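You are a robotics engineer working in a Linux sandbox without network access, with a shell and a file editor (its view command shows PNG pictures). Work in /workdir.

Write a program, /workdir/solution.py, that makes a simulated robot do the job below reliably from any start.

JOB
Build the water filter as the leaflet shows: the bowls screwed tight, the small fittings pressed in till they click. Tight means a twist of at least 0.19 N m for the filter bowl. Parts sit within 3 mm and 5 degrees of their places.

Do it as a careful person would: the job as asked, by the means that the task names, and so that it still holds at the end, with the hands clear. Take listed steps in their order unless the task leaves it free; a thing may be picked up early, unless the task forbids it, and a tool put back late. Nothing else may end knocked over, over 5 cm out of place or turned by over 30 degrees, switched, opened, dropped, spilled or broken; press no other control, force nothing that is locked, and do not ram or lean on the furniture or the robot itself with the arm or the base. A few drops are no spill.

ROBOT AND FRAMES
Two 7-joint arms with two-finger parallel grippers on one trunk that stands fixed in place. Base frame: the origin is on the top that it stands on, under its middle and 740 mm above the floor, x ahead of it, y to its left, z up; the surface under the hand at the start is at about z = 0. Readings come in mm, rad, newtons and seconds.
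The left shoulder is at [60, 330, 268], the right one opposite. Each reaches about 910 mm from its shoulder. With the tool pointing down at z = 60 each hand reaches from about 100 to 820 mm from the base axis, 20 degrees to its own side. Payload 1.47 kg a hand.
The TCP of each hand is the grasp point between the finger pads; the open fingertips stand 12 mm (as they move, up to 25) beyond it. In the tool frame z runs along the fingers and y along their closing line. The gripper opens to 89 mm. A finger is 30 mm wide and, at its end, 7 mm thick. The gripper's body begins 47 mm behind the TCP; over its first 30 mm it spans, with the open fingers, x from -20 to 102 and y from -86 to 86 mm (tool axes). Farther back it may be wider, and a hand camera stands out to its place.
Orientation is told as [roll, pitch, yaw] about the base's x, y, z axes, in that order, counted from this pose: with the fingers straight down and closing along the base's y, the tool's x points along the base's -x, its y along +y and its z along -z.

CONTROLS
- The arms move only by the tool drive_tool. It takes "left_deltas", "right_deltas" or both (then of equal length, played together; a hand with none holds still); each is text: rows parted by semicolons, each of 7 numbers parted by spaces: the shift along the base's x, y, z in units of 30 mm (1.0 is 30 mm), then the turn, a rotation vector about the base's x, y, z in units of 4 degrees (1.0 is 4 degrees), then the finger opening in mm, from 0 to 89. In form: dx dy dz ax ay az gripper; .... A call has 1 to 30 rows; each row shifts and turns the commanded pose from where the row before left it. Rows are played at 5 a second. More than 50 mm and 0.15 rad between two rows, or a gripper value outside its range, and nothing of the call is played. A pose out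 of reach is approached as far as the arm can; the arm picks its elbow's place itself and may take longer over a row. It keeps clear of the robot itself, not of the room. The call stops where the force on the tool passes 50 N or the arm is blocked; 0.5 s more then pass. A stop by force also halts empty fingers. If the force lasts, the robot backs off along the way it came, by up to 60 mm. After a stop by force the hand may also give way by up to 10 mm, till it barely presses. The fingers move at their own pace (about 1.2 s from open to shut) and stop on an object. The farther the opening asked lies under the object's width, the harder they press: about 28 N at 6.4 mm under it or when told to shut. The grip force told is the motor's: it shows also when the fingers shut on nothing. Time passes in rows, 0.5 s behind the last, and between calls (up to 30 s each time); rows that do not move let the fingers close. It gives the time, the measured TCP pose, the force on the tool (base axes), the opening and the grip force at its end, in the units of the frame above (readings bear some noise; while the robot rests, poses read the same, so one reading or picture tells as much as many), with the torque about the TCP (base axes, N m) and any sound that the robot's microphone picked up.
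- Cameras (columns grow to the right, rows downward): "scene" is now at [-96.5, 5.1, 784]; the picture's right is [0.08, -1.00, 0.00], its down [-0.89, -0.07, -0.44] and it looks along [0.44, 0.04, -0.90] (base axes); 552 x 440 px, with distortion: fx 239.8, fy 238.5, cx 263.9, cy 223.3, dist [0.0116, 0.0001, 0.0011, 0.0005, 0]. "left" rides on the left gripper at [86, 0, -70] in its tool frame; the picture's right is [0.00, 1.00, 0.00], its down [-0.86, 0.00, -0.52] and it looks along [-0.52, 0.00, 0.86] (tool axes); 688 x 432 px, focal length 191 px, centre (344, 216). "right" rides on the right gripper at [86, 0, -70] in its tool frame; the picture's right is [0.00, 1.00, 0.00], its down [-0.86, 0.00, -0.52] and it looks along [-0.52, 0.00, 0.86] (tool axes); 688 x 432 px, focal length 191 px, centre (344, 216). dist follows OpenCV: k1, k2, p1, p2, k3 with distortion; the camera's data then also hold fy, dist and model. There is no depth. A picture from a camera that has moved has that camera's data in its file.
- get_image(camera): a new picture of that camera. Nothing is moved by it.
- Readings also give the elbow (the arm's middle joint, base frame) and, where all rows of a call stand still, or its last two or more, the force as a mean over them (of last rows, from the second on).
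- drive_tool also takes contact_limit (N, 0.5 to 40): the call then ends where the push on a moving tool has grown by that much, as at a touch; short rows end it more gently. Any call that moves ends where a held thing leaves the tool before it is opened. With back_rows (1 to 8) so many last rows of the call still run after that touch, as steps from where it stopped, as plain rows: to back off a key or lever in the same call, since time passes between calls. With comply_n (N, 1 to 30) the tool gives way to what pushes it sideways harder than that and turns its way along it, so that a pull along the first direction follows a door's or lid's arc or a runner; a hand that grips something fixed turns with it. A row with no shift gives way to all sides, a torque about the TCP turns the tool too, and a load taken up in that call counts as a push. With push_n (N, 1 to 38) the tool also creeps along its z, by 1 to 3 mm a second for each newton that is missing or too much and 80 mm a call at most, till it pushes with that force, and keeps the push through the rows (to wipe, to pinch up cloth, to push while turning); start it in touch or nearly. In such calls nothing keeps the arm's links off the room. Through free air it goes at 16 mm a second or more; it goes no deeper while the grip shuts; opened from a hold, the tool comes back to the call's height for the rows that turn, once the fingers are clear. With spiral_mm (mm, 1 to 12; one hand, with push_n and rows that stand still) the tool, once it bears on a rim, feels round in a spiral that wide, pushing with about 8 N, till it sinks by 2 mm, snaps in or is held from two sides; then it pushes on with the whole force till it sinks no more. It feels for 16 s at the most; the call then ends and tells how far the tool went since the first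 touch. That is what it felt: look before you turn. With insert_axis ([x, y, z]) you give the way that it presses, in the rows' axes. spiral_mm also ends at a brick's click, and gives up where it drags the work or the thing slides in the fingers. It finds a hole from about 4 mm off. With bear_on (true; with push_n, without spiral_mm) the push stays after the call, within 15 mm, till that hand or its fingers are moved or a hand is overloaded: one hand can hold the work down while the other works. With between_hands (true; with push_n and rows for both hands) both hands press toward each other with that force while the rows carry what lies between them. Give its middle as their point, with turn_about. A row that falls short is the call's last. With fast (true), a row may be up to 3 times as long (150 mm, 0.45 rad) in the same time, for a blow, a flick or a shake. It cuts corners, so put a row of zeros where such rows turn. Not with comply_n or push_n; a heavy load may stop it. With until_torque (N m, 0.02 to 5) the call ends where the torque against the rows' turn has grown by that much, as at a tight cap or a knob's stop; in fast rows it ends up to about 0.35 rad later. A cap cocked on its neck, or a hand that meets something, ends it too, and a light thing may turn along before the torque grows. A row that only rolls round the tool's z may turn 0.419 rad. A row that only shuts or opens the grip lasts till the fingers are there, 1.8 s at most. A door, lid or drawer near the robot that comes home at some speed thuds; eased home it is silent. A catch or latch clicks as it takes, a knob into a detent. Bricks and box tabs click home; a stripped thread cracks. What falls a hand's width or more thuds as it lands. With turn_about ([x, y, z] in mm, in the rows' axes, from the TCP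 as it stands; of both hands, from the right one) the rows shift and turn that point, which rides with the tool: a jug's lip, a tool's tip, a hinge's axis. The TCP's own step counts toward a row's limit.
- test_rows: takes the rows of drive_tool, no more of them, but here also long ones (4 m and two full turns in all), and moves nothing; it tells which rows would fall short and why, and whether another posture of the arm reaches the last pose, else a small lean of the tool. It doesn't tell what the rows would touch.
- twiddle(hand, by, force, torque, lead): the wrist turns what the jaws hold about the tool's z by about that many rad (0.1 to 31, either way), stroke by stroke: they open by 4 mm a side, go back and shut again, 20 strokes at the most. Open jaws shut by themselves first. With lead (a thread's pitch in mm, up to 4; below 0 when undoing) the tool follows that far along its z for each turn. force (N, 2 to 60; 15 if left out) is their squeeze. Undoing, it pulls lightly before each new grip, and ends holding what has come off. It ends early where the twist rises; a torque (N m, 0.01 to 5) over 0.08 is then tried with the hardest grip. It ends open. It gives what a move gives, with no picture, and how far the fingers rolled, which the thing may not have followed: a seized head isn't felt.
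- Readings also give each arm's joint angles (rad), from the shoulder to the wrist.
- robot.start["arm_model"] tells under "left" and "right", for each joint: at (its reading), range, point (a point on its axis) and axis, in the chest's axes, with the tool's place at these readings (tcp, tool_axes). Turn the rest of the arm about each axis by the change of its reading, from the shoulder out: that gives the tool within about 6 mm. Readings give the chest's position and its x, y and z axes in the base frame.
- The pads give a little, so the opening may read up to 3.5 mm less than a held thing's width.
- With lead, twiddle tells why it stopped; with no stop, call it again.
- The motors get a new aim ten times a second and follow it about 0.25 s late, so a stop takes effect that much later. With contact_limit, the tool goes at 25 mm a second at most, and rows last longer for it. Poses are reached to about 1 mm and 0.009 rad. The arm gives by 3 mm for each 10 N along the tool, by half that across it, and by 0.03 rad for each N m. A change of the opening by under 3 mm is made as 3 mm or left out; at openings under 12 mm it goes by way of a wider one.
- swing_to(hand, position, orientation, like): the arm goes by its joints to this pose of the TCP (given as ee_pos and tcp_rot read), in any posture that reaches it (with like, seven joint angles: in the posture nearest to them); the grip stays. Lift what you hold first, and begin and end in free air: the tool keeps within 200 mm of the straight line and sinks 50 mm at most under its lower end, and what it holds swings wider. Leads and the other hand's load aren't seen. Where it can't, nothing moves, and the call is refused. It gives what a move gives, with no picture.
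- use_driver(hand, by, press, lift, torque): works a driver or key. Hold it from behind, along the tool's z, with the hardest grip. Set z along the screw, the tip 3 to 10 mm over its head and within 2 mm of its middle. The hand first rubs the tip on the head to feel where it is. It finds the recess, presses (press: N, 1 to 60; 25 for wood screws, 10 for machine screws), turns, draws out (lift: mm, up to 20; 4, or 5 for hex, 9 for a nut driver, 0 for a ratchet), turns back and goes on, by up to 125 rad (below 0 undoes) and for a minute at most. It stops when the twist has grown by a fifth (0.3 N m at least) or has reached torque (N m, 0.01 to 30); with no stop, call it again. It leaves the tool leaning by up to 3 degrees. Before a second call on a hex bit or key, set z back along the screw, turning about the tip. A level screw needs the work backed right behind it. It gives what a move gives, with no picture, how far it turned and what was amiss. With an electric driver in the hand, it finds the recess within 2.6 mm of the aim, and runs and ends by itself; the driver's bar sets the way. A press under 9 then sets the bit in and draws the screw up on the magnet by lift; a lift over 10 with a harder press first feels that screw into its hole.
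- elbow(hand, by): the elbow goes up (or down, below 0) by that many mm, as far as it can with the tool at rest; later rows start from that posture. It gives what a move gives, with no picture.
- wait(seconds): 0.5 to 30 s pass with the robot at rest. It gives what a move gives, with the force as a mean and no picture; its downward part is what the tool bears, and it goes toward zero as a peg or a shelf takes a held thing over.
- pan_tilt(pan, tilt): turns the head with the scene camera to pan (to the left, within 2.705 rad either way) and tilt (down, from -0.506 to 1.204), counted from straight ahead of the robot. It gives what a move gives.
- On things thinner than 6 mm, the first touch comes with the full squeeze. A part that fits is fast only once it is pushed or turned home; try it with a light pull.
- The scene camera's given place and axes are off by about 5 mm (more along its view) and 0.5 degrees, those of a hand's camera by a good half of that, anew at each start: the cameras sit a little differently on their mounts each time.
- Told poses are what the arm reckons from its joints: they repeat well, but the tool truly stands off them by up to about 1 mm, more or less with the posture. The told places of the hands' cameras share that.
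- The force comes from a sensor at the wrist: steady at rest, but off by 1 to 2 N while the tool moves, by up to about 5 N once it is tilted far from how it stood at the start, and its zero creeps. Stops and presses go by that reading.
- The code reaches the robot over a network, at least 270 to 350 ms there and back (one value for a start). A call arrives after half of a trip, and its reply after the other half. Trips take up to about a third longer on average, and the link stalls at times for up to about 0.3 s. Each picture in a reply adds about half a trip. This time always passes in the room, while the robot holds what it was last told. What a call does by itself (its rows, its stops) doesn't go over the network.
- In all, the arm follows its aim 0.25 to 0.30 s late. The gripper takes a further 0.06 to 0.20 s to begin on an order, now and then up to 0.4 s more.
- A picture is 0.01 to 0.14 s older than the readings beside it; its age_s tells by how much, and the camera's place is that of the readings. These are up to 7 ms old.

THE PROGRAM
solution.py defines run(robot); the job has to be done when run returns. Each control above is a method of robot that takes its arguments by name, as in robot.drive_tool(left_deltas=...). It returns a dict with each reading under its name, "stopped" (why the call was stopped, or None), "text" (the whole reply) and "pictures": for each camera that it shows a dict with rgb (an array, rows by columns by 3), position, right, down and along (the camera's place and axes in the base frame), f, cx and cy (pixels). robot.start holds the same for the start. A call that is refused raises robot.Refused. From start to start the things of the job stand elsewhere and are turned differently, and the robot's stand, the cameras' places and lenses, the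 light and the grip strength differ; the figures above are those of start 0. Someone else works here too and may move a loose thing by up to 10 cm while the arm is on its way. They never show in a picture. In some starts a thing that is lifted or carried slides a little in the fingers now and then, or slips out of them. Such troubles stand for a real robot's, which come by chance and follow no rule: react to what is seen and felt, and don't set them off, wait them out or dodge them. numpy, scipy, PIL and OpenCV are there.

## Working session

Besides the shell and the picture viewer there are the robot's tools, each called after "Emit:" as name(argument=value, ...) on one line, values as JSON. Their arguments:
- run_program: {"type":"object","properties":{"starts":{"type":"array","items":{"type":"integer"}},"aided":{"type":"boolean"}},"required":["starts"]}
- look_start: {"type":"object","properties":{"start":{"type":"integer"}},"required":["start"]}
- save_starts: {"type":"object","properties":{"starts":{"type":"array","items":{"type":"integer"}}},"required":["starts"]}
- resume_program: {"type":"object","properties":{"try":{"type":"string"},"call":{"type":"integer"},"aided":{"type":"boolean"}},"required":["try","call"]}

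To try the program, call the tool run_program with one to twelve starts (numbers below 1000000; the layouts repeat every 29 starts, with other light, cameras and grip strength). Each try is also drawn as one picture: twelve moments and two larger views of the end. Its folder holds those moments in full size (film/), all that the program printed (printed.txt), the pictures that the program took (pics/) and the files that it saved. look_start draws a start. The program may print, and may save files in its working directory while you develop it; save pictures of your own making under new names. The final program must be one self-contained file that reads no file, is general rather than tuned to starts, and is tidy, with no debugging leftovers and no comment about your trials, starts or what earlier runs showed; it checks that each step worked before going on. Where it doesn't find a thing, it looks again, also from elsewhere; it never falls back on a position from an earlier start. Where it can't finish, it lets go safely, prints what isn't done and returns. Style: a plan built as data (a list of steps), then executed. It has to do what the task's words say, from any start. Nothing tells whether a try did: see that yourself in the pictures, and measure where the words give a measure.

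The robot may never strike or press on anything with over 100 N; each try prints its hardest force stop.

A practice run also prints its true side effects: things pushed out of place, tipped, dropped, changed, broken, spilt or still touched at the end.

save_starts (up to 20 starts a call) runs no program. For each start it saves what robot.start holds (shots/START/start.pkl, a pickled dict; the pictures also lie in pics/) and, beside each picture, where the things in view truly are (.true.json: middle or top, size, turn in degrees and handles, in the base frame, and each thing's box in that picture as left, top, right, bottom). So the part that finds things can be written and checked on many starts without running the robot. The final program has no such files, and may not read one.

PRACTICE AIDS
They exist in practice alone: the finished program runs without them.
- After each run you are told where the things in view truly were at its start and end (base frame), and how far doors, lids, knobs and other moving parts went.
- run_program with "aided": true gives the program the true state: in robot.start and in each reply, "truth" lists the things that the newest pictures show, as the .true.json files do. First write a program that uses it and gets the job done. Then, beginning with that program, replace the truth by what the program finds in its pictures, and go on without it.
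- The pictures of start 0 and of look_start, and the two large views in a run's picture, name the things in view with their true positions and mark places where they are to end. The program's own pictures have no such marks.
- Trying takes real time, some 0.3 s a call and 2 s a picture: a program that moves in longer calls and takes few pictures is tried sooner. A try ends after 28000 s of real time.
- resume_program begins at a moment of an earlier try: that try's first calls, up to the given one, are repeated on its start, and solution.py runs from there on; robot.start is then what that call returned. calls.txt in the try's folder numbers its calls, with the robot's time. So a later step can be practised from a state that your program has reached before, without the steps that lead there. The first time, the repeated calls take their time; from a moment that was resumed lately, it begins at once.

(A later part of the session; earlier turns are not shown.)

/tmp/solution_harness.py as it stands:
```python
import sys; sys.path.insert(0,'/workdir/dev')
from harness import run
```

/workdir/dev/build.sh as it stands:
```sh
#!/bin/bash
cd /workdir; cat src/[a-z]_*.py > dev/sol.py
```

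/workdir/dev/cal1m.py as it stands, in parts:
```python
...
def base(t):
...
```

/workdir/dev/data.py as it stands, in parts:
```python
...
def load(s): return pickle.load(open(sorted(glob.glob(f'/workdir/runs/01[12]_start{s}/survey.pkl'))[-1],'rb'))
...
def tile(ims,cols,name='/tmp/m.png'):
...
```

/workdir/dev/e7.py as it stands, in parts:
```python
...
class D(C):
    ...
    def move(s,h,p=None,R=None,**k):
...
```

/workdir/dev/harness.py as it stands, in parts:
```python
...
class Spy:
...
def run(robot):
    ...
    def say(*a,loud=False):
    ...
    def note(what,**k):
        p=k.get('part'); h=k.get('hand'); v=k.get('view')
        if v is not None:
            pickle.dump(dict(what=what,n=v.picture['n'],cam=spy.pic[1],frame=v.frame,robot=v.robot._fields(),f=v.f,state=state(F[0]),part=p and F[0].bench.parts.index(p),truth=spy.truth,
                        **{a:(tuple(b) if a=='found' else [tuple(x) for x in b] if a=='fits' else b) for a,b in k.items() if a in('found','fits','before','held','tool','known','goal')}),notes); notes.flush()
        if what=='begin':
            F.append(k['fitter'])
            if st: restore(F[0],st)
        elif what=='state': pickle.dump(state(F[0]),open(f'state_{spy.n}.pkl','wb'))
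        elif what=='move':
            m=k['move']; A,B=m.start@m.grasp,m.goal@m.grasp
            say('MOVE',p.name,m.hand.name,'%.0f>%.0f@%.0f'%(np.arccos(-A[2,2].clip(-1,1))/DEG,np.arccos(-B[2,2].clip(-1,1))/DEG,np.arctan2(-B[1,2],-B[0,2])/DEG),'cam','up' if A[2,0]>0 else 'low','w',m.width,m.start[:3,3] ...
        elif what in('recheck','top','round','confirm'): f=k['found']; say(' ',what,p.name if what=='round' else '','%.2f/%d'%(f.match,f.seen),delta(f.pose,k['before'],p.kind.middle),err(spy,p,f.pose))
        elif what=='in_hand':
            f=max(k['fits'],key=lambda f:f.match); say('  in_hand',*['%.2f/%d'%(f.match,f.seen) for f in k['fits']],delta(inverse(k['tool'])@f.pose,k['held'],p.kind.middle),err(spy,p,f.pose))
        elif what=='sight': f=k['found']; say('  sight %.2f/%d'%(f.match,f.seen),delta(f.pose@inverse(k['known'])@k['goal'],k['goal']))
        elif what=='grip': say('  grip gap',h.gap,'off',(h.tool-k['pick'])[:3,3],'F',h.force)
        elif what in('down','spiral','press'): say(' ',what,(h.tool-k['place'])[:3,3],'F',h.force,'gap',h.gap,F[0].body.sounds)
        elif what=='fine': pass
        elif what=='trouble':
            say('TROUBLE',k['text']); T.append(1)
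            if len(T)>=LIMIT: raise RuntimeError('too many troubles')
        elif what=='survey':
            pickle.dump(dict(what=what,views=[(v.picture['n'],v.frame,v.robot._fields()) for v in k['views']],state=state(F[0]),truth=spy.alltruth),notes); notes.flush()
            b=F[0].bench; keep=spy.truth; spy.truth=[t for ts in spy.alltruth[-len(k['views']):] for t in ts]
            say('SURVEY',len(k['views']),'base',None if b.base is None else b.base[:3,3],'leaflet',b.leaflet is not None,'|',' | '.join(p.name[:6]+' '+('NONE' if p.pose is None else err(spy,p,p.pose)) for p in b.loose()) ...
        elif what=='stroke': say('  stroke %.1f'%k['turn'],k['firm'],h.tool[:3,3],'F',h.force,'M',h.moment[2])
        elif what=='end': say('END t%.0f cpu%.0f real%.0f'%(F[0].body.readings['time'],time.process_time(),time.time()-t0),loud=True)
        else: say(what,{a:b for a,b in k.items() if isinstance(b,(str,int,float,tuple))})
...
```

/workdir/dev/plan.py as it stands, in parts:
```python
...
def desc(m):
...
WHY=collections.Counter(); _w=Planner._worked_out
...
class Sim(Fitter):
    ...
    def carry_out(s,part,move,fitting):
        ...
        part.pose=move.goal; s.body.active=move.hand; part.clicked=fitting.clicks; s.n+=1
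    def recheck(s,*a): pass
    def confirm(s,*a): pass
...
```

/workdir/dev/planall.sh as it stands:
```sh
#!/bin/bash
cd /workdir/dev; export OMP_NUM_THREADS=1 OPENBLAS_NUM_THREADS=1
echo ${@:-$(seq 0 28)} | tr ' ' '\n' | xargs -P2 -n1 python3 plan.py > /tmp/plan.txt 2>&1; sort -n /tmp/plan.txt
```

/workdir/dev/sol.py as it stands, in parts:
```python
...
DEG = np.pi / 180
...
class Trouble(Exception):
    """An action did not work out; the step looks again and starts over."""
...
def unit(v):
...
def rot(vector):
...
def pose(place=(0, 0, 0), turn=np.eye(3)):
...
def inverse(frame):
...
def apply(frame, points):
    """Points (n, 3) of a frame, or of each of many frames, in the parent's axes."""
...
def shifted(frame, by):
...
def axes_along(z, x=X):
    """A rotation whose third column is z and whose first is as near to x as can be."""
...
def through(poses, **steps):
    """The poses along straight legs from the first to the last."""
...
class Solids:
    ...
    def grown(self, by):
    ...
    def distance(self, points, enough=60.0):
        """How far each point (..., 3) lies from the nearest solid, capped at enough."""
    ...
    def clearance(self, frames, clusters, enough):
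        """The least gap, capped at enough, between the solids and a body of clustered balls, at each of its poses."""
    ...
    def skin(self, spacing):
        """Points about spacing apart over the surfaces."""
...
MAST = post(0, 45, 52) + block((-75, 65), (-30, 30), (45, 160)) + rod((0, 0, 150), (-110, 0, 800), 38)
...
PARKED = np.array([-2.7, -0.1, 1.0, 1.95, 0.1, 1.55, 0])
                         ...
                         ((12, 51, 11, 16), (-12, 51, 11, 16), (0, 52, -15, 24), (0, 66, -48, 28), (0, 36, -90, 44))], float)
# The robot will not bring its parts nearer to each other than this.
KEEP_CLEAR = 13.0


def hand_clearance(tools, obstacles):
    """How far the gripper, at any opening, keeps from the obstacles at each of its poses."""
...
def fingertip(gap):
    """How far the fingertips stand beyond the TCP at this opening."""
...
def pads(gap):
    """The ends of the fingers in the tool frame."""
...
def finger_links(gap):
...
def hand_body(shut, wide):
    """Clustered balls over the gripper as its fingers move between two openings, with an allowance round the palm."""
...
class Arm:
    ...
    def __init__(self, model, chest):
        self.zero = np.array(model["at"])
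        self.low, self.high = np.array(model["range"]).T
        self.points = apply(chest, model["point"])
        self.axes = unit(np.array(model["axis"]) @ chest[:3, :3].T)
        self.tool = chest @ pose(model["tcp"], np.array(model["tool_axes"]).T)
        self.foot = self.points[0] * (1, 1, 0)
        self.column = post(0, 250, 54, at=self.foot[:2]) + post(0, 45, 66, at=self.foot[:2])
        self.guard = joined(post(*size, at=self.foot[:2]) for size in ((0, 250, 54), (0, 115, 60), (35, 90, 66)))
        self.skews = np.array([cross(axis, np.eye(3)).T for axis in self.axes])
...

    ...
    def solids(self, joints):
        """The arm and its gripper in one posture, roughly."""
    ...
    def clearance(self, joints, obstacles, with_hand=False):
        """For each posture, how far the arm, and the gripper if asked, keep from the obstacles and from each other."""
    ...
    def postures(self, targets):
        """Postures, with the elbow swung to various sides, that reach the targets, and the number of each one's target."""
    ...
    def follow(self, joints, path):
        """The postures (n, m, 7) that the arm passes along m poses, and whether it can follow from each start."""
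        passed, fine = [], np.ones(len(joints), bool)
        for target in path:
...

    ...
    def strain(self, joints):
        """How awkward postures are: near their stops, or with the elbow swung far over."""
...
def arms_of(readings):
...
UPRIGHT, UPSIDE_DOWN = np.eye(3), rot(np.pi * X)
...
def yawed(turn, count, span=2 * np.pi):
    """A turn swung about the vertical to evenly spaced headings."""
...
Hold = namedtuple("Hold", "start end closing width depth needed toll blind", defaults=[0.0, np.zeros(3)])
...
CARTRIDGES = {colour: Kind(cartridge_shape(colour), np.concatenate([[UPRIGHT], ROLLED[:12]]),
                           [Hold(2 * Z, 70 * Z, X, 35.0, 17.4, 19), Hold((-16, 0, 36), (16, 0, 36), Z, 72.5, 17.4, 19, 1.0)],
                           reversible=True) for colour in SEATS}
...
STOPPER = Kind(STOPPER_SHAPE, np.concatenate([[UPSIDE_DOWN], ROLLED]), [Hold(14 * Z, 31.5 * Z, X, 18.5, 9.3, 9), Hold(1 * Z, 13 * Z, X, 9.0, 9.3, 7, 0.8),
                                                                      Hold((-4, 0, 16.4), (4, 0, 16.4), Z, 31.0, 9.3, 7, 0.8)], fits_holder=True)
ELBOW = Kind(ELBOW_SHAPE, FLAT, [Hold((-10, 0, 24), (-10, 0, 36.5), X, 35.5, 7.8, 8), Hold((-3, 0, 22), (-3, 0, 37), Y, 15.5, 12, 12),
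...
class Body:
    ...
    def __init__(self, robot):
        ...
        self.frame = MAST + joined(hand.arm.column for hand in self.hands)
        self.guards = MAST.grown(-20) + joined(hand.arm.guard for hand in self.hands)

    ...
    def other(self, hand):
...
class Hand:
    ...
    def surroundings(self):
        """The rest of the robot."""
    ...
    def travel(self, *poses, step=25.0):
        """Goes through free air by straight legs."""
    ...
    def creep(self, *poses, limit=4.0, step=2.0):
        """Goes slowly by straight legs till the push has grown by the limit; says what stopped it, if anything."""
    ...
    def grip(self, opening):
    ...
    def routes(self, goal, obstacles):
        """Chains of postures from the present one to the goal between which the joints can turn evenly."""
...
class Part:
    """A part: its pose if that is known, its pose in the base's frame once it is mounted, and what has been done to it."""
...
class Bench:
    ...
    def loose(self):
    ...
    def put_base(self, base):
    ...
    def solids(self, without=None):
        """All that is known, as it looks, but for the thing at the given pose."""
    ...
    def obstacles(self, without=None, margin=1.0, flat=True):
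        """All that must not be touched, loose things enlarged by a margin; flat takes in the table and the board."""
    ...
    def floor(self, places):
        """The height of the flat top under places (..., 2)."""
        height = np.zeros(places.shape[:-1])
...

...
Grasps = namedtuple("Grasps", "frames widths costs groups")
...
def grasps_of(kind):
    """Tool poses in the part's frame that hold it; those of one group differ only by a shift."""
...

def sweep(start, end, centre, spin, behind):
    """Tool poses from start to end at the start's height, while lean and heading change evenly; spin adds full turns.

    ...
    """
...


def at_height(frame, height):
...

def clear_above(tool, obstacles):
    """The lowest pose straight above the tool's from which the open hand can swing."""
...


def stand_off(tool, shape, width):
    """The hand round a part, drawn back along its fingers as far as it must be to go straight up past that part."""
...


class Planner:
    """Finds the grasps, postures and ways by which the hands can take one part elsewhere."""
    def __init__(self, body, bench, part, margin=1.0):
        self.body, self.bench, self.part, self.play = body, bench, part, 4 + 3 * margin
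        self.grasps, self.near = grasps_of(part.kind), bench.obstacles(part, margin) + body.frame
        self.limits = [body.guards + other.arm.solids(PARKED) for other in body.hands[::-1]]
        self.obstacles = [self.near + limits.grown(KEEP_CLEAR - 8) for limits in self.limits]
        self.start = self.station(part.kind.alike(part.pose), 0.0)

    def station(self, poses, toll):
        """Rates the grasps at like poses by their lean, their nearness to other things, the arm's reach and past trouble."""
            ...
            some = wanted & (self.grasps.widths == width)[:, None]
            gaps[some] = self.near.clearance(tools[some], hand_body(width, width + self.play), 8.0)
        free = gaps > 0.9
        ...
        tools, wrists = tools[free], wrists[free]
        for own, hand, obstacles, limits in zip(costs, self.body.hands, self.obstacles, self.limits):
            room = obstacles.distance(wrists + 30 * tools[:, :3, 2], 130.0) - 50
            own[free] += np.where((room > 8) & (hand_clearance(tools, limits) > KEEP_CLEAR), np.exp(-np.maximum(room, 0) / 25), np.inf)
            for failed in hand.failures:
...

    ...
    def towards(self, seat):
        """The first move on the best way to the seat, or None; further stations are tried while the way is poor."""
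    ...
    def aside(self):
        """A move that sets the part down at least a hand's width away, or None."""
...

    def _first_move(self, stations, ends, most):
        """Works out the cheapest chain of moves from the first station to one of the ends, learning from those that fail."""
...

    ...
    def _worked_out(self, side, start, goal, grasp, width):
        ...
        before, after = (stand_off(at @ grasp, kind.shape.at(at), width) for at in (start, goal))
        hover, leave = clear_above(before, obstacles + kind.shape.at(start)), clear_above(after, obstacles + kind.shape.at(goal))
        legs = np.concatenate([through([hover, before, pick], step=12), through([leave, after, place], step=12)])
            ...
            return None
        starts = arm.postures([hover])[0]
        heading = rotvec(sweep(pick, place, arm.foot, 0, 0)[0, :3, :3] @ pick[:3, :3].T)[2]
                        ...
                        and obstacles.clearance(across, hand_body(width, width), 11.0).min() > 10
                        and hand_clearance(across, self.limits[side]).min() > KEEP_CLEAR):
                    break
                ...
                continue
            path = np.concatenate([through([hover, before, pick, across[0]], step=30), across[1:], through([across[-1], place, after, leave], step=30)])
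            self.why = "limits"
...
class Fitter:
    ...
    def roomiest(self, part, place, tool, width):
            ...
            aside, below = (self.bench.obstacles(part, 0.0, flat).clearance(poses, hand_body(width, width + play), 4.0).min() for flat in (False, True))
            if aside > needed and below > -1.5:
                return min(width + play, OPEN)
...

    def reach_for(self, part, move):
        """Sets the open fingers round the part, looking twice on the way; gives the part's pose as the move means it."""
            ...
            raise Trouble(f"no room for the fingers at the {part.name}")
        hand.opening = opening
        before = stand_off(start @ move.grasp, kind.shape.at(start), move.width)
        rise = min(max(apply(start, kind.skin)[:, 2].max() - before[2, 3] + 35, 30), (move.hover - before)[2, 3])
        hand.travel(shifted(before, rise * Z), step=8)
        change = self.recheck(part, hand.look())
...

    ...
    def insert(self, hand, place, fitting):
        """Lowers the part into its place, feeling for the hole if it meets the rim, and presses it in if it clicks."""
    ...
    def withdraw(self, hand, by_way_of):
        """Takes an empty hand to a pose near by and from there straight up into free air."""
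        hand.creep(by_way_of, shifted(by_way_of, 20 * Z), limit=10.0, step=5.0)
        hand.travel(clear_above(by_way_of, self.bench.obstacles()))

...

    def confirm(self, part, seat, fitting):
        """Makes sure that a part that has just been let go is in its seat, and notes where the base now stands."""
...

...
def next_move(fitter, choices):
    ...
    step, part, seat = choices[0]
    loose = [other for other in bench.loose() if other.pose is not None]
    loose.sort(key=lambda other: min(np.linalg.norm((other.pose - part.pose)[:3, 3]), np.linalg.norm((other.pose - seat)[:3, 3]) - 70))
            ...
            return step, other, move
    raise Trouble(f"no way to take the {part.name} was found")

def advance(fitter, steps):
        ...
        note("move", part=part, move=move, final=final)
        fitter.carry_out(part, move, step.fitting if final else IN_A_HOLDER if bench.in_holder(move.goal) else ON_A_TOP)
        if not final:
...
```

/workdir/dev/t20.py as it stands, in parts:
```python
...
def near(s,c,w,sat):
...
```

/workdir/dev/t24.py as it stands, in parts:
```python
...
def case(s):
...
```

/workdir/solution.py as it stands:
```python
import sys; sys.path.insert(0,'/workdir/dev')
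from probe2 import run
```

```bash
cd /workdir/dev && cp /tmp/solution_harness.py ../solution.py && cat > pfit3.py <<'E'
import sys,pickle,re,collections
sys.path.insert(0,'/workdir/dev')
from sol import *
np.set_printoptions(precision=1,suppress=True,linewidth=220)
D={}
for s in (0,1,3):
    d=pickle.load(open(f'/workdir/runs/016_start{s}/probe.pkl','rb')); why=collections.Counter(); R={}
    for k,v in d['out'].items():
        m=re.search(r'\(row (\d+): (.*?); short by ([\d.]+) mm and ([\d.]+)',v['text'])
        why[(m.group(2)[:50],int(m.group(1))>2) if m else 'ok']+=1
        if m and 'meet' in m.group(2) and int(m.group(1))>2:
            T=v['path'][int(m.group(1))-1]; o=unit((T[:3,3]-d['c'])*(1,1,0)); T=shifted(T,o*float(m.group(3))-d['c']); R[k]=(np.linalg.norm(T[:2,3]),float(m.group(3)),T,v['r0'])
    D[s]=R
    if __name__=='__main__': print(s,d['g'],dict(why),np.quantile([r[1] for r in R.values()],[0,.5,1]))
if __name__=='__main__':
  for key in [(0,0,20),(0,0,90),(60,0,20),(30,0,20)]:
    print(key)
    for s in D: print('  ',s,' '.join('%3.0f'%D[s][(*key,y)][0] if (*key,y) in D[s] else '  .' for y in range(-135,225,15)))
    print('   m',' '.join('%3.0f'%next((D[s][(*key,y)][3] for s in D if (*key,y) in D[s]),0) for y in range(-135,225,15)))
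E
python3 pfit3.py
```

```text
0 89 {("the arm would meet the robot's body", True): 217, ('the arm would meet the other arm', True): 21, 'ok': 2} [3. 4. 5.]
1 25 {("the arm would meet the robot's body", True): 193, 'ok': 25, ('the arm would meet the other arm', True): 22} [3. 4. 5.]
3 89 {('joint 4 at its end (1 is at the shoulder)', False): 4, ("the arm would meet the robot's body", True): 210, ("the arm would meet the robot's body", False): 8, ('joint 2, 4 at its end (1 is at the shoulder)', True): 12, ('joint 2, 7 at its end (1 is at the shoulder)', False): 3, ('joint 2, 7 at its end (1 is at the shoulder)', True): 1, ('joint 4, 7 at its end (1 is at the shoulder)', False): 1, 'ok': 1} [3. 4. 5.]
(0, 0, 20)
   0 117 134 158 165 164 152 130 148 170 175 175 163 136 133 157 164 163 151 130 117 123 122 123 122
   1 116   . 136 142 141 135 130 147 170 176 176 164 138 129 137 142 142 135 124 117 123 122 123 122
   3   . 176 177 176 177   .   . 177 181 183 181 177   .   . 177 178 177   .   .   .   .   .   .   .
   m 131 148 159 162 159 148 135 163 181 187 181 163 135 148 159 162 159 148 131 130 135 137 135 130
(0, 0, 90)
   0 115 130 146 154 152 139 124 144 171 175 173 152 120 130 145 153 151 138 125 122 126 124 126 124
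   1 115 116 125 130 129 123 118 144 170 174 173 153 121 124 128 130 130 123 114 122 126 124 126 124
   3   .   . 154 160 157   .   . 151 173 175 173 155   .   . 155 160 157   .   .   .   .   .   .   .
   m 124 135 147 150 147 135 124 149 169 175 169 149 124 135 147 150 147 135 124 124 130 131 130 124
(60, 0, 20)
   0 101 110 115 115 115 115 111 104  96  79  75  89 101 110 114 114 114 114 111 104  96  78  76  89
   1 103 104 104 105 105 105 104 102  95  87  89  97 104 105 104 105 106 105 104 101  95  86  89  97
   3 113 119 121 120 121 119 113 104  94  75  95 105 113 119 121 120 121 119 113 105  95  76  95 105
   m 112 118 120 119 120 118 112 103  95  95  95 103 112 118 120 119 120 118 112 103  95  95  95 103
(30, 0, 20)
   0 113 125 130 131 131 130 123 111 112 117 116 104 112 124 129 130 130 129 123 111  95  80  75  95
   1   .   .   . 111   .   .   .  96 111 117 116 105   .   .   . 111   .   .   .  96  93  88  87  92
   3 125 134 136 137 136 134 125 110 121 124 123 110 125 134 136 137 136 134 126 111  95  80  94 111
   m 124 132 135 133 135 132 124 111 122 127 122 111 124 132 135 133 135 132 124 111  95  95  95 111
```

```bash
cd /workdir/dev; cat > pfit4.py <<'E'
from pfit3 import *
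G={0:89,1:25,3:89}
for s in D:
    g=G[s]; parts={'pads':pads(g),'links':finger_links(g),'palm':PALM[:2],'wrist':PALM[2:3],'back':PALM[3:4],'cam':PALM[4:]}
    pts={n:p.skin(4.) for n,p in parts.items()}; out=collections.defaultdict(list)
    for k,(r,sh,T,r0) in D[s].items():
        best=min((np.linalg.norm((P:=apply(T,p))[:,:2],axis=1).min(),n,P[np.linalg.norm(P[:,:2],axis=1).argmin(),2]) for n,p in pts.items())
        out[best[1],int(np.digitize(best[2],[15,40,70,100,130,170]))].append(best[0])
    print(s,g)
    for n in parts:
        print('  ',n,' | '.join('z%d: %d:%.0f/%.0f/%.0f'%([0,15,40,70,100,130,170][z],len(v),min(v),np.median(v),max(v)) for (m,z),v in sorted(out.items()) if m==n))
E
python3 pfit4.py
```

```text
0 89
   pads z0: 2:61/62/62 | z15: 28:61/77/82 | z40: 32:68/77/82 | z70: 11:64/78/83 | z100: 47:61/67/80 | z130: 4:64/65/66
   links z15: 1:79/79/79 | z40: 2:85/86/86 | z70: 16:68/80/85 | z100: 5:72/74/77 | z130: 16:64/70/73 | z170: 4:69/69/70
   palm z70: 1:71/71/71 | z130: 3:62/75/75 | z170: 4:60/67/70
   wrist 
   back z70: 4:70/78/81 | z100: 2:70/75/79 | z130: 9:59/65/78 | z170: 7:64/66/79
   cam z40: 2:79/79/80 | z70: 1:78/78/78 | z100: 16:59/66/80 | z130: 4:63/68/68 | z170: 17:58/65/78
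1 25
   pads z0: 11:56/63/65 | z15: 28:58/69/73 | z70: 63:69/75/80
   links z40: 10:74/81/85 | z70: 6:77/77/79 | z100: 2:73/73/73 | z130: 16:63/67/75
   palm z70: 4:70/77/82 | z100: 1:70/70/70 | z130: 8:59/70/76 | z170: 8:57/64/66
   wrist 
   back z70: 4:67/78/80 | z100: 1:79/79/79 | z130: 9:59/64/69 | z170: 6:64/66/68
   cam z40: 2:80/80/80 | z70: 2:78/80/82 | z100: 14:58/65/76 | z130: 4:59/66/68 | z170: 16:58/65/75
3 89
   pads z0: 3:60/64/65 | z15: 28:72/82/84 | z40: 32:82/83/86 | z70: 11:70/76/83 | z100: 47:69/72/80 | z130: 4:72/72/72
   links z15: 1:78/78/78 | z40: 2:85/85/85 | z70: 13:82/89/107 | z100: 5:79/80/80 | z130: 12:72/73/75 | z170: 3:68/69/70
   palm z70: 1:79/79/79
   wrist 
   back z70: 4:70/75/75 | z100: 2:70/73/76 | z130: 4:68/72/83 | z170: 2:70/73/77
   cam z70: 1:76/76/76 | z100: 15:68/70/84 | z130: 3:67/68/70 | z170: 17:57/65/78
```

```bash
cd /workdir/dev && cat > t25.py <<'E'
from pfit3 import *
d=pickle.load(open('/workdir/runs/016_start3/probe.pkl','rb')); st=pickle.load(open('/workdir/shots/3/start.pkl','rb')); arm=arms_of(st)['right']
print(d['out'][0,0,20,-105]['text'][:700])
for k in [(0,0,20,y) for y in(-135,-120,-105,-75,-30,15,90)]+[(0,0,90,-105),(0,0,90,-135)]:
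    T=shifted(D[3][k][2],d['c']) if k in D[3] else None
    m=re.search(r'\(row (\d+): (.*?); short by ([\d.]+) mm and ([\d.]+)',d['out'][k]['text'])
    if T is None: print(k,m.group(0),np.linalg.norm((d['out'][k]['path'][int(m.group(1))-1][:3,3]-d['c'])[:2])); continue
    q=arm.postures([T])[0]; q=q[np.argsort(arm.strain(q))[:1]]
    print(k,T[:3,3],q,arm.clearance(q,TABLE.at(pose(-500*Z))),arm.clearance(q,arm.column) if len(q) else '')
E
python3 t25.py
```

```text
right hand would fall short: row 9, 10, 11, 12, 13, 14, 15, 16, 17, 18, 19, 20, 21, 22, 23, 24, 25, 26, 27, 28, 29 (row 9: the arm would meet the robot's body; short by 4.0 mm and 0.0 rad; no clear posture reaches the last pose from here)
(0, 0, 20, -135) (row 2: joint 4 at its end (1 is at the shoulder); short by 20.0 mm and 0.0 159.0
(0, 0, 20, -120) [ 236.1 -330.    20. ] [] [] 
(0, 0, 20, -105) [ 237.1 -330.    20. ] [] [] 
(0, 0, 20, -75) [ 237.1 -330.    20. ] [] [] 
(0, 0, 20, -30) [ 237.1 -330.    20. ] [] [] 
(0, 0, 20, 15) [ 241.1 -330.    20. ] [] [] 
(0, 0, 20, 90) [ 238.1 -330.    20. ] [] [] 
(0, 0, 90, -105) [ 214.1 -330.    90. ] [] [] 
(0, 0, 90, -135) (row 7: joint 2, 4 at its end (1 is at the shoulder); short by 3.0 mm and 0.0 142.0
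```

```bash
cd /workdir && cat > dev/ed.py <<'E'
def sub(f,a,b):
    s=open(f).read(); assert s.count(a)==1,(f,a[:60],s.count(a)); open(f,'w').write(s.replace(a,b))
def between(f,a,b,new):
    s=open(f).read(); i=s.index(a); j=s.index(b,i) if b else len(s); open(f,'w').write(s[:i]+new+s[j:])
A,B,C,D,E,F,G,H,I=['/workdir/src/'+n+'.py' for n in 'a_geom b_robot c_parts d_vision e_motion f_bench g_plan h_work i_job'.split()]
E
cd dev && python3 - <<'E'
from ed import *
sub(B,'''# The robot will not bring its parts nearer to each other than this.
KEEP_CLEAR = 13.0
''','''# The robot keeps its grippers out of these cylinders (low, high, radius) round the foot of each arm.
GUARDS = ((0, 15, 63), (15, 250, 72), (22, 110, 79), (35, 95, 84))
''')
sub(B,'for size in ((0, 250, 54), (0, 115, 60), (35, 90, 66)))','for size in GUARDS)')
sub(E,'self.guards = MAST.grown(-20) + joined','self.guards = MAST + joined')
sub(C,'Hold((-16, 0, 36), (16, 0, 36), Z','Hold((16, 0, 36), (-16, 0, 36), Z')
sub(C,'Hold((-4, 0, 16.4), (4, 0, 16.4), Z','Hold((4, 0, 16.4), (-4, 0, 16.4), Z')
between(G,'def clear_above(','def stand_off','''def clear_above(tool, obstacles, robot):
    """Two poses that lead from the tool's to where the open hand can swing: straight up, and then ahead of the robot."""
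    shifts = np.array(sorted(product(range(0, 120, 20), [0], range(60, 270, 15)), key=lambda shift: 2 * shift[0] + shift[2]))
    above, ahead = (shifted(np.tile(tool, (len(shifts), 1, 1)), shifts * axes) for axes in (Z, X + Z))
    best = np.minimum(hand_clearance(above, obstacles), hand_clearance(ahead, obstacles + robot)).clip(max=26).argmax()
    return above[best], ahead[best]


''')
between(G,'        self.grasps, self.near = ','        self.start = ','''        self.grasps, self.things, self.guards = grasps_of(part.kind), bench.obstacles(part, margin), body.guards.grown(4 * margin - 4)
        self.parked = [other.arm.solids(PARKED) for other in body.hands[::-1]]
        self.obstacles = [self.things + body.frame + parked.grown(5) for parked in self.parked]
''')
sub(G,'gaps[some] = self.near.clearance(','gaps[some] = (self.things + self.guards).clearance(')
sub(G,'for own, hand, obstacles, limits in zip(costs, self.body.hands, self.obstacles, self.limits):','for own, hand, obstacles, parked in zip(costs, self.body.hands, self.obstacles, self.parked):')
sub(G,'(hand_clearance(tools, limits) > KEEP_CLEAR)','(hand_clearance(tools, parked) > 13)')
between(G,'        hover, leave = clear_above','        starts = arm','''        (above, hover), leave = (clear_above(tool, self.things + kind.shape.at(at), self.body.frame + self.parked[side])
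                                 for tool, at in ((before, start), (after, goal)))
        legs = np.concatenate([through([hover, above, before, pick], step=12), through([place, after, *leave], step=12)])
        if (self.things + self.guards).clearance(legs, hand_body(width, width + self.play), 1.0).min() < 0.8:
            self.why = "vertical"
            return None
''')
sub(G,'''                        and hand_clearance(across, self.limits[side]).min() > KEEP_CLEAR):''','''                        and self.guards.clearance(across, hand_body(width, width), 1.0).min() > 0):''')
between(G,'            path = np.concatenate([through([hover','            passed, fine','''            path = np.concatenate([through([hover, above, before, pick, across[0]], step=30), across[1:],
                                   through([across[-1], place, after, *leave], step=30)])
            self.why = "limits"
            if hand_clearance(path, self.parked[side]).min() < 13:
                continue
''')
sub(H,'''            if aside > needed and below > -1.5:''','''            if aside > needed and below > -1.5 and self.body.guards.clearance(poses, hand_body(width, width + play), 4.0).min() > 2 * needed - 5:''')
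sub(H,'''        hand.opening = opening
''','''        hand.grip(opening)
''')
sub(H,'hand.travel(shifted(before, rise * Z), step=8)','hand.travel(at_height(before, move.hover[2, 3]), shifted(before, rise * Z), step=12)')
sub(H,'hand.travel(clear_above(by_way_of, self.bench.obstacles()))','hand.travel(*clear_above(by_way_of, self.bench.obstacles(), hand.surroundings()))')
E
bash build.sh; bash planall.sh 1 3 5 8 21 22 26 27 | cut -c1-330
```

```text
1: n10  bl:r0>0 wh:l15>15 or:r45>15BED(486,-368) or:r38>52 bo:l29>60 bo:l15>15 bo:r62>38 st:r45>45 el:r62>30UP(368,310) el:r30>30 kn:l1>0 sp:l1>0 t16
3: n10  bl:l45>45 wh:l38>52 or:l0>0 bo:l29>60 bo:l30>60 bo:r41>60 st:l18>15BED(386,295) st:l52>38 el:r29>30BED(316,-112) el:r60>30UP(368,411) el:l30>30 kn:l1>0 sp:l3>0 t18
5: n10  bl:r0>0 wh:r15>15 or:l30>60 bo:l30>60 bo:l15>15BED(359,502) bo:r45>45 bo:r30>60 st:r38>52 el:r38>52UP(368,310) el:l30>30 kn:l0>0 sp:l4>0 t16
8: n10  bl:l15>15 wh:l30>60 or:l0>0 bo:l30>60 bo:l30>60 bo:l30>60 st:r45>45 kn:l0>0UP(335,-215) sp:r11>15UP(248,321) sp:r15>15UP(368,310) sp:r15>15UP(403,-50) sp:r15>15UP(248,321) sp:r15>15UP(368,310) FAIL(inlet elbow [179. 252.]) kn:l0>0 sp:l15>15 t107
21: n10  bl:r0>0 wh:r30>60 or:r15>15 bo:r45>45 bo:r15>15 bo:r47>52 st:l29>60BED(335,386) st:r52>38 kn:l2>0UP(335,-215) sp:r3>0UP(317,260) sp:r0>0UP(352,-100) sp:r0>0UP(317,260) sp:r0>0UP(352,-100) sp:r0>0UP(317,260) FAIL(inlet elbow [154. 284.]) kn:l0>0 sp:l15>15 t111
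22: n10  bl:r0>0 wh:r30>60 or:l15>15 bo:r29>60 bo:r29>60 bo:r38>52 st:l51>38 el:l31>30 kn:l11>15 sp:l2>0 t13
26: n10  wh:l15>15 bl:l33>60 or:l38>52 bo:r0>0BED(430,-352) bo:r30>60 bo:l30>60 bo:r38>52 st:l52>38 el:r15>15BED(396,32) el:r52>38UP(368,310) el:r30>30 kn:l0>0 sp:l4>0 t37
27: n10  bl:r15>15 wh:r15>15 or:l30>60 bo:l38>52 bo:r0>0 bo:r38>52 st:l52>38 el:l0>0BED(347,-278) el:l60>30UP(368,410) el:l30>30 kn:l0>0 sp:l4>0 t21
```

```bash
cd /workdir/dev && cat > t26.py <<'E'
from t24 import *
for s in (8,21):
    body,b,p=case(s); print(s,'base',b.base[:3,3],'elbow',p.pose[:3].round(2).tolist(),[(q.name,q.pose[:3,3].round()) for q in b.parts if q is not p and np.linalg.norm((q.pose-p.pose)[:3,3])<170])
    b.parts[:]=[p]
    for label in ('bare','mounted'):
        if label=='mounted':
            for st in [x for g in PLAN[:5] for x in g]: b.parts.append(Part(st.name,st.kind,None,pose(st.place-8*Z*(st.kind is BOWL))))
            b.put_base(b.base)
        for margin in (1.,0.):
            WHY.clear(); P=Planner(body,b,p,margin); n=np.isfinite(P.start.costs).sum((1,2)); m=P.towards(b.base@pose((*BLUE_SOCKET,34)))
            print(' ',label,margin,n,m and desc(m),dict(WHY))
    P=Planner(body,b,p,0.); T=p.pose@P.grasps.frames; lean=np.arccos(-T[:,2,2].clip(-1,1))/DEG
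    rows=[]
    for k in np.flatnonzero(lean<66):
        w=P.grasps.widths[k]; hb=hand_body(w,w+4); g=[x.clearance(T[k:k+1],hb,10.)[0] for x in (P.things,P.guards)]
        rows.append((min(g),w,lean[k],*g,*np.minimum(P.start.costs[:,k,0],99)))
    for r in sorted(rows,reverse=True)[:6]: print('    ',np.array(r))
E
OMP_NUM_THREADS=1 OPENBLAS_NUM_THREADS=1 python3 t26.py
```

```text
8 base [246.  35.   8.] elbow [[-0.61, -0.0, -0.79, 178.81], [0.79, -0.0, -0.61, 252.22], [0.0, -1.0, 0.0, 12.0]] [('black cartridge', array([314., 284.,   8.]))]
  bare 1.0 [7 7] r0>0@-45 h113 {'ok': 2}
  bare 0.0 [13 17] r0>0@-45 h112 {'ok': 2}
  mounted 1.0 [0 0] None {}
  mounted 0.0 [0 0] None {}
     [ 1.2  35.5  60.    1.2   2.27 99.   99.  ]
     [ 1.09 35.5  60.    1.2   1.09 99.   99.  ]
     [ 0.06 35.5  45.    0.06  9.36 99.   99.  ]
     [ 0.06 39.    0.    0.06  1.11 99.   99.  ]
     [-0.01 39.    0.   -0.01  1.11 99.   99.  ]
     [-0.09 15.5  60.   -0.09 10.   99.   99.  ]
21 base [195.89 -15.24   7.33] elbow [[-0.86, 0.04, -0.5, 154.1], [0.51, 0.1, -0.86, 284.22], [0.01, -0.99, -0.11, 17.56]] [('flush stopper', array([306., 334.,  31.])), ('black cartridge', array([129., 186.,   7.]))]
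  bare 1.0 [0 0] None {}
  bare 0.0 [0 0] None {}
  mounted 1.0 [0 0] None {}
  mounted 0.0 [0 0] None {}
     [ 0.86 39.   60.95  0.86  6.41 99.   99.  ]
     [ 0.78 39.   60.95  0.78  8.9  99.   99.  ]
     [ 0.77 39.   46.08  0.77  6.04 99.   99.  ]
     [ 0.75 39.   31.31  0.75  6.36 99.   99.  ]
     [ 0.13 15.5   6.17  4.    0.13 99.   99.  ]
     [ 0.07 15.5   6.17  2.01  0.07 99.   99.  ]
```

```bash
cd /workdir/dev && python3 - <<'E'
from ed import *
sub(G,'''def sweep(start, end''','''def pushes_of(kind, place, way, height):
    """Tool poses in the part's frame from which the shut fingertips, at that height, can push it along a level way."""
    behind, tips, frames = apply(place, [kind.centre]) - np.arange(10, 90, 2.5)[:, None] * way, pads(0).skin(10.0), []
    leans = [np.zeros(3)] + [lean * side for lean in (20 * DEG, 40 * DEG, 60 * DEG) for side in yawed(UPRIGHT, 8) @ way]
    for lean, heading in product(leans, yawed(UPRIGHT, 4) @ way):
        turn = rot(lean) @ axes_along(-Z, heading)
        tools = inverse(place) @ pose((behind - fingertip(0) * turn[:, 2]) * (1, 1, 0) + (height - (tips @ turn[2]).min()) * Z, turn)
        frames += list(tools[kind.shape.clearance(tools, hand_body(0, 0), 4.0) > 3.5][:1])
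    return Grasps(np.array(frames), np.zeros(len(frames)), np.zeros(len(frames)), np.arange(len(frames)))


def sweep(start, end''')
sub(G,'''    def _first_move(self''','''    def nudge(self):
        """A move in which the shut fingers push the part to where it has more room, or None."""
        kind, place = self.part.kind, self.part.pose
        walls, centre = self.bench.obstacles(self.part, 0.0, flat=False) + self.guards, apply(place, [kind.centre])[0]
        floor, steps = self.bench.floor(centre[None])[0], np.linspace(0, 60, 5)[:, None]
        for way in sorted(yawed(UPRIGHT, 16) @ X, key=lambda way: -walls.distance(centre + 60 * way, 150.0) - 15 * way[0]):
            places = shifted(np.tile(place, (len(steps), 1, 1)), steps * way)
            gaps = walls.clearance(shifted(places, 3 * Z), kind.body, 1.0)
            if gaps.min() < min(gaps[0], 1.0) - 0.5 or self.bench.floor(centre + 1.4 * steps * way).max() > floor:
                continue
            self.grasps = pushes_of(kind, place, way, self.bench.floor(centre - 0.7 * steps * way).max() + 3.5)
            stations = [self.station(one[None], 1.0) for one in places]
            stations[0].costs[...] = np.max([station.costs for station in stations], 0)
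            if move := self._first_move([stations[0], stations[-1]], [1], np.inf):
                return move
        return None

    def _first_move(self''')
between(I,'    loose = [other for other in bench.loose()','    raise Trouble(f"no way to take','''    others = [other for other in bench.loose() if other is not part and other.pose is not None]
    at_seat, at_part = ([other for other in others if other.kind.shape.at(other.pose).distance(point, 100.0) < 70]
                        for point in (seat[:3, 3], apply(part.pose, [part.kind.middle])[0]))
    for other in at_seat + [part] + at_part:
        planner = Planner(body, bench, other, 0.0)
        if move := planner.aside() or planner.nudge():
            return step, other, move
''')
sub(I,'''        fitter.carry_out(part, move, step''','''        if not move.width:
            return fitter.push_aside(part, move)
        fitter.carry_out(part, move, step''')
sub(H,'''        hand.grip(opening)
''','''        hand.grip(opening if move.width else 0)
''')
sub(H,'''    def confirm(self''','''    def push_aside(self, part, move):
        """Pushes a part with the shut fingers; where it ends up has to be seen."""
        hand = move.hand
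        hand.failures.append(move.start @ move.grasp)
        way = (move.goal - self.reach_for(part, move))[:3, 3] * (1, 1, 0)
        hand.creep(shifted(hand.tool, way), limit=8.0, step=4.0)
        self.withdraw(hand, shifted(hand.tool, -5 * unit(way)))
        part.pose, self.in_doubt = None, True

    def confirm(self''')
sub('plan.py','    def recheck(s,*a): pass','''    def push_aside(s,part,move):
        s.line+=' PUSH:'+desc(move).split('@')[0]+'%s'%(move.goal-move.start)[:2,3].round(); part.pose=move.goal; s.n+=1
    def recheck(s,*a): pass''')
E
bash build.sh; bash planall.sh 8 21 | cut -c1-330
```

```text
                                    ~~~~~^^^
                                    ~~~~~^^^
                                  ~~~~~~~~~~~~~^^
                                  ~~~~~~~~~~~~~^^
                       ~~~~~~~~~^^^^^^^^^^^^^^^^^
                       ~~~~~~~~~^^^^^^^^^^^^^^^^^
                    ~~~~~~~^~~~~~~~~~~~~~
                    ~~~~~~~^~~~~~~~~~~~~~
                   ~~~~~~~~~~~~~~~~^^^^^^^^^^^^^^
                   ~~~~~~~~~~~~~~~~^^^^^^^^^^^^^^
    advance(f,steps)
    advance(f,steps)
    floor, steps = self.bench.floor(centre[None])[0], np.linspace(0, 60, 5)[:, None]
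    floor, steps = self.bench.floor(centre[None])[0], np.linspace(0, 60, 5)[:, None]
    for s in map(int,sys.argv[1:]): solve(s)
    for s in map(int,sys.argv[1:]): solve(s)
    height[(np.abs((places - frame[:2, 3]) @ frame[:2, :2]) < half).all(-1)] = top
    height[(np.abs((places - frame[:2, 3]) @ frame[:2, :2]) < half).all(-1)] = top
    if move := planner.aside() or planner.nudge():
    if move := planner.aside() or planner.nudge():
    step, part, move = next_move(fitter, choices)
    step, part, move = next_move(fitter, choices)
    ~~~~~~~^^^^^^^^^
    ~~~~~~~^^^^^^^^^
  File "/workdir/dev/plan.py", line 54, in solve
  File "/workdir/dev/plan.py", line 54, in solve
  File "/workdir/dev/plan.py", line 60, in <module>
  File "/workdir/dev/plan.py", line 60, in <module>
  File "/workdir/dev/sol.py", line 1058, in floor
  File "/workdir/dev/sol.py", line 1058, in floor
  File "/workdir/dev/sol.py", line 1335, in nudge
  File "/workdir/dev/sol.py", line 1335, in nudge
  File "/workdir/dev/sol.py", line 1803, in next_move
  File "/workdir/dev/sol.py", line 1803, in next_move
  File "/workdir/dev/sol.py", line 1818, in advance
  File "/workdir/dev/sol.py", line 1818, in advance
Traceback (most recent call last):
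Traceback (most recent call last):
ValueError: operands could not be broadcast together with shapes (1,3) (2,) 
ValueError: operands could not be broadcast together with shapes (1,3) (2,) 
```

```bash
cd /workdir/dev && python3 - <<'E'
from ed import *
sub(F,'(np.abs((places - frame[:2, 3]) @ frame[:2, :2]) < half)','(np.abs((places[..., :2] - frame[:2, 3]) @ frame[:2, :2]) < half)')
sub(F,'The height of the flat top under places (..., 2).','The height of the flat top under places.')
E
bash build.sh; bash planall.sh 8 21 | cut -c1-330 | tail -5
```

```text
8: n10  bl:l15>15 wh:l30>60 or:l0>0 bo:l30>60 bo:l30>60 bo:l30>60 st:r45>45 PUSH:l40>40[-55. -23.] el:l38>52UP(368,310) el:l30>30 kn:l0>0 sp:l4>0 t36
21: n10  bl:r0>0 wh:r30>60 or:r15>15 bo:r45>45 bo:r15>15 bo:r47>52 st:l29>60BED(335,386) st:r52>38 PUSH:r20>20[-23. -55.] el:r6>0BED(316,172) el:r45>45UP(317,260) el:r30>30 kn:l2>0 sp:l3>0 t31
```

```bash
cd /workdir && cat solution.py
cat > dev/sum.sh <<'E'
#!/bin/bash
# sum.sh RUN : short account of each try
for d in /workdir/runs/$1_start*; do echo "== ${d##*/}"; grep -h "TROUBLE\|END\|ABORT\|Error\|NONE\|MOVE.* w 0" $d/brief.txt | cut -c1-${2:-130}; done
E
python3 - <<'E'
import sys; sys.path.insert(0,'/workdir/dev')
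from ed import *
sub('/workdir/dev/harness.py',"say('END t%.0f cpu%.0f real%.0f'%(F[0].body.readings['time'],time.process_time(),time.time()-t0),loud=True)","say('END t%.0f cpu%.0f real%.0f rss%.0f'%(F[0].body.readings['time'],time.process_time(),time.time()-t0,__import__('resource').getrusage(0).ru_maxrss/1e3),loud=True)")
E
```

```text
import sys; sys.path.insert(0,'/workdir/dev')
from harness import run
```

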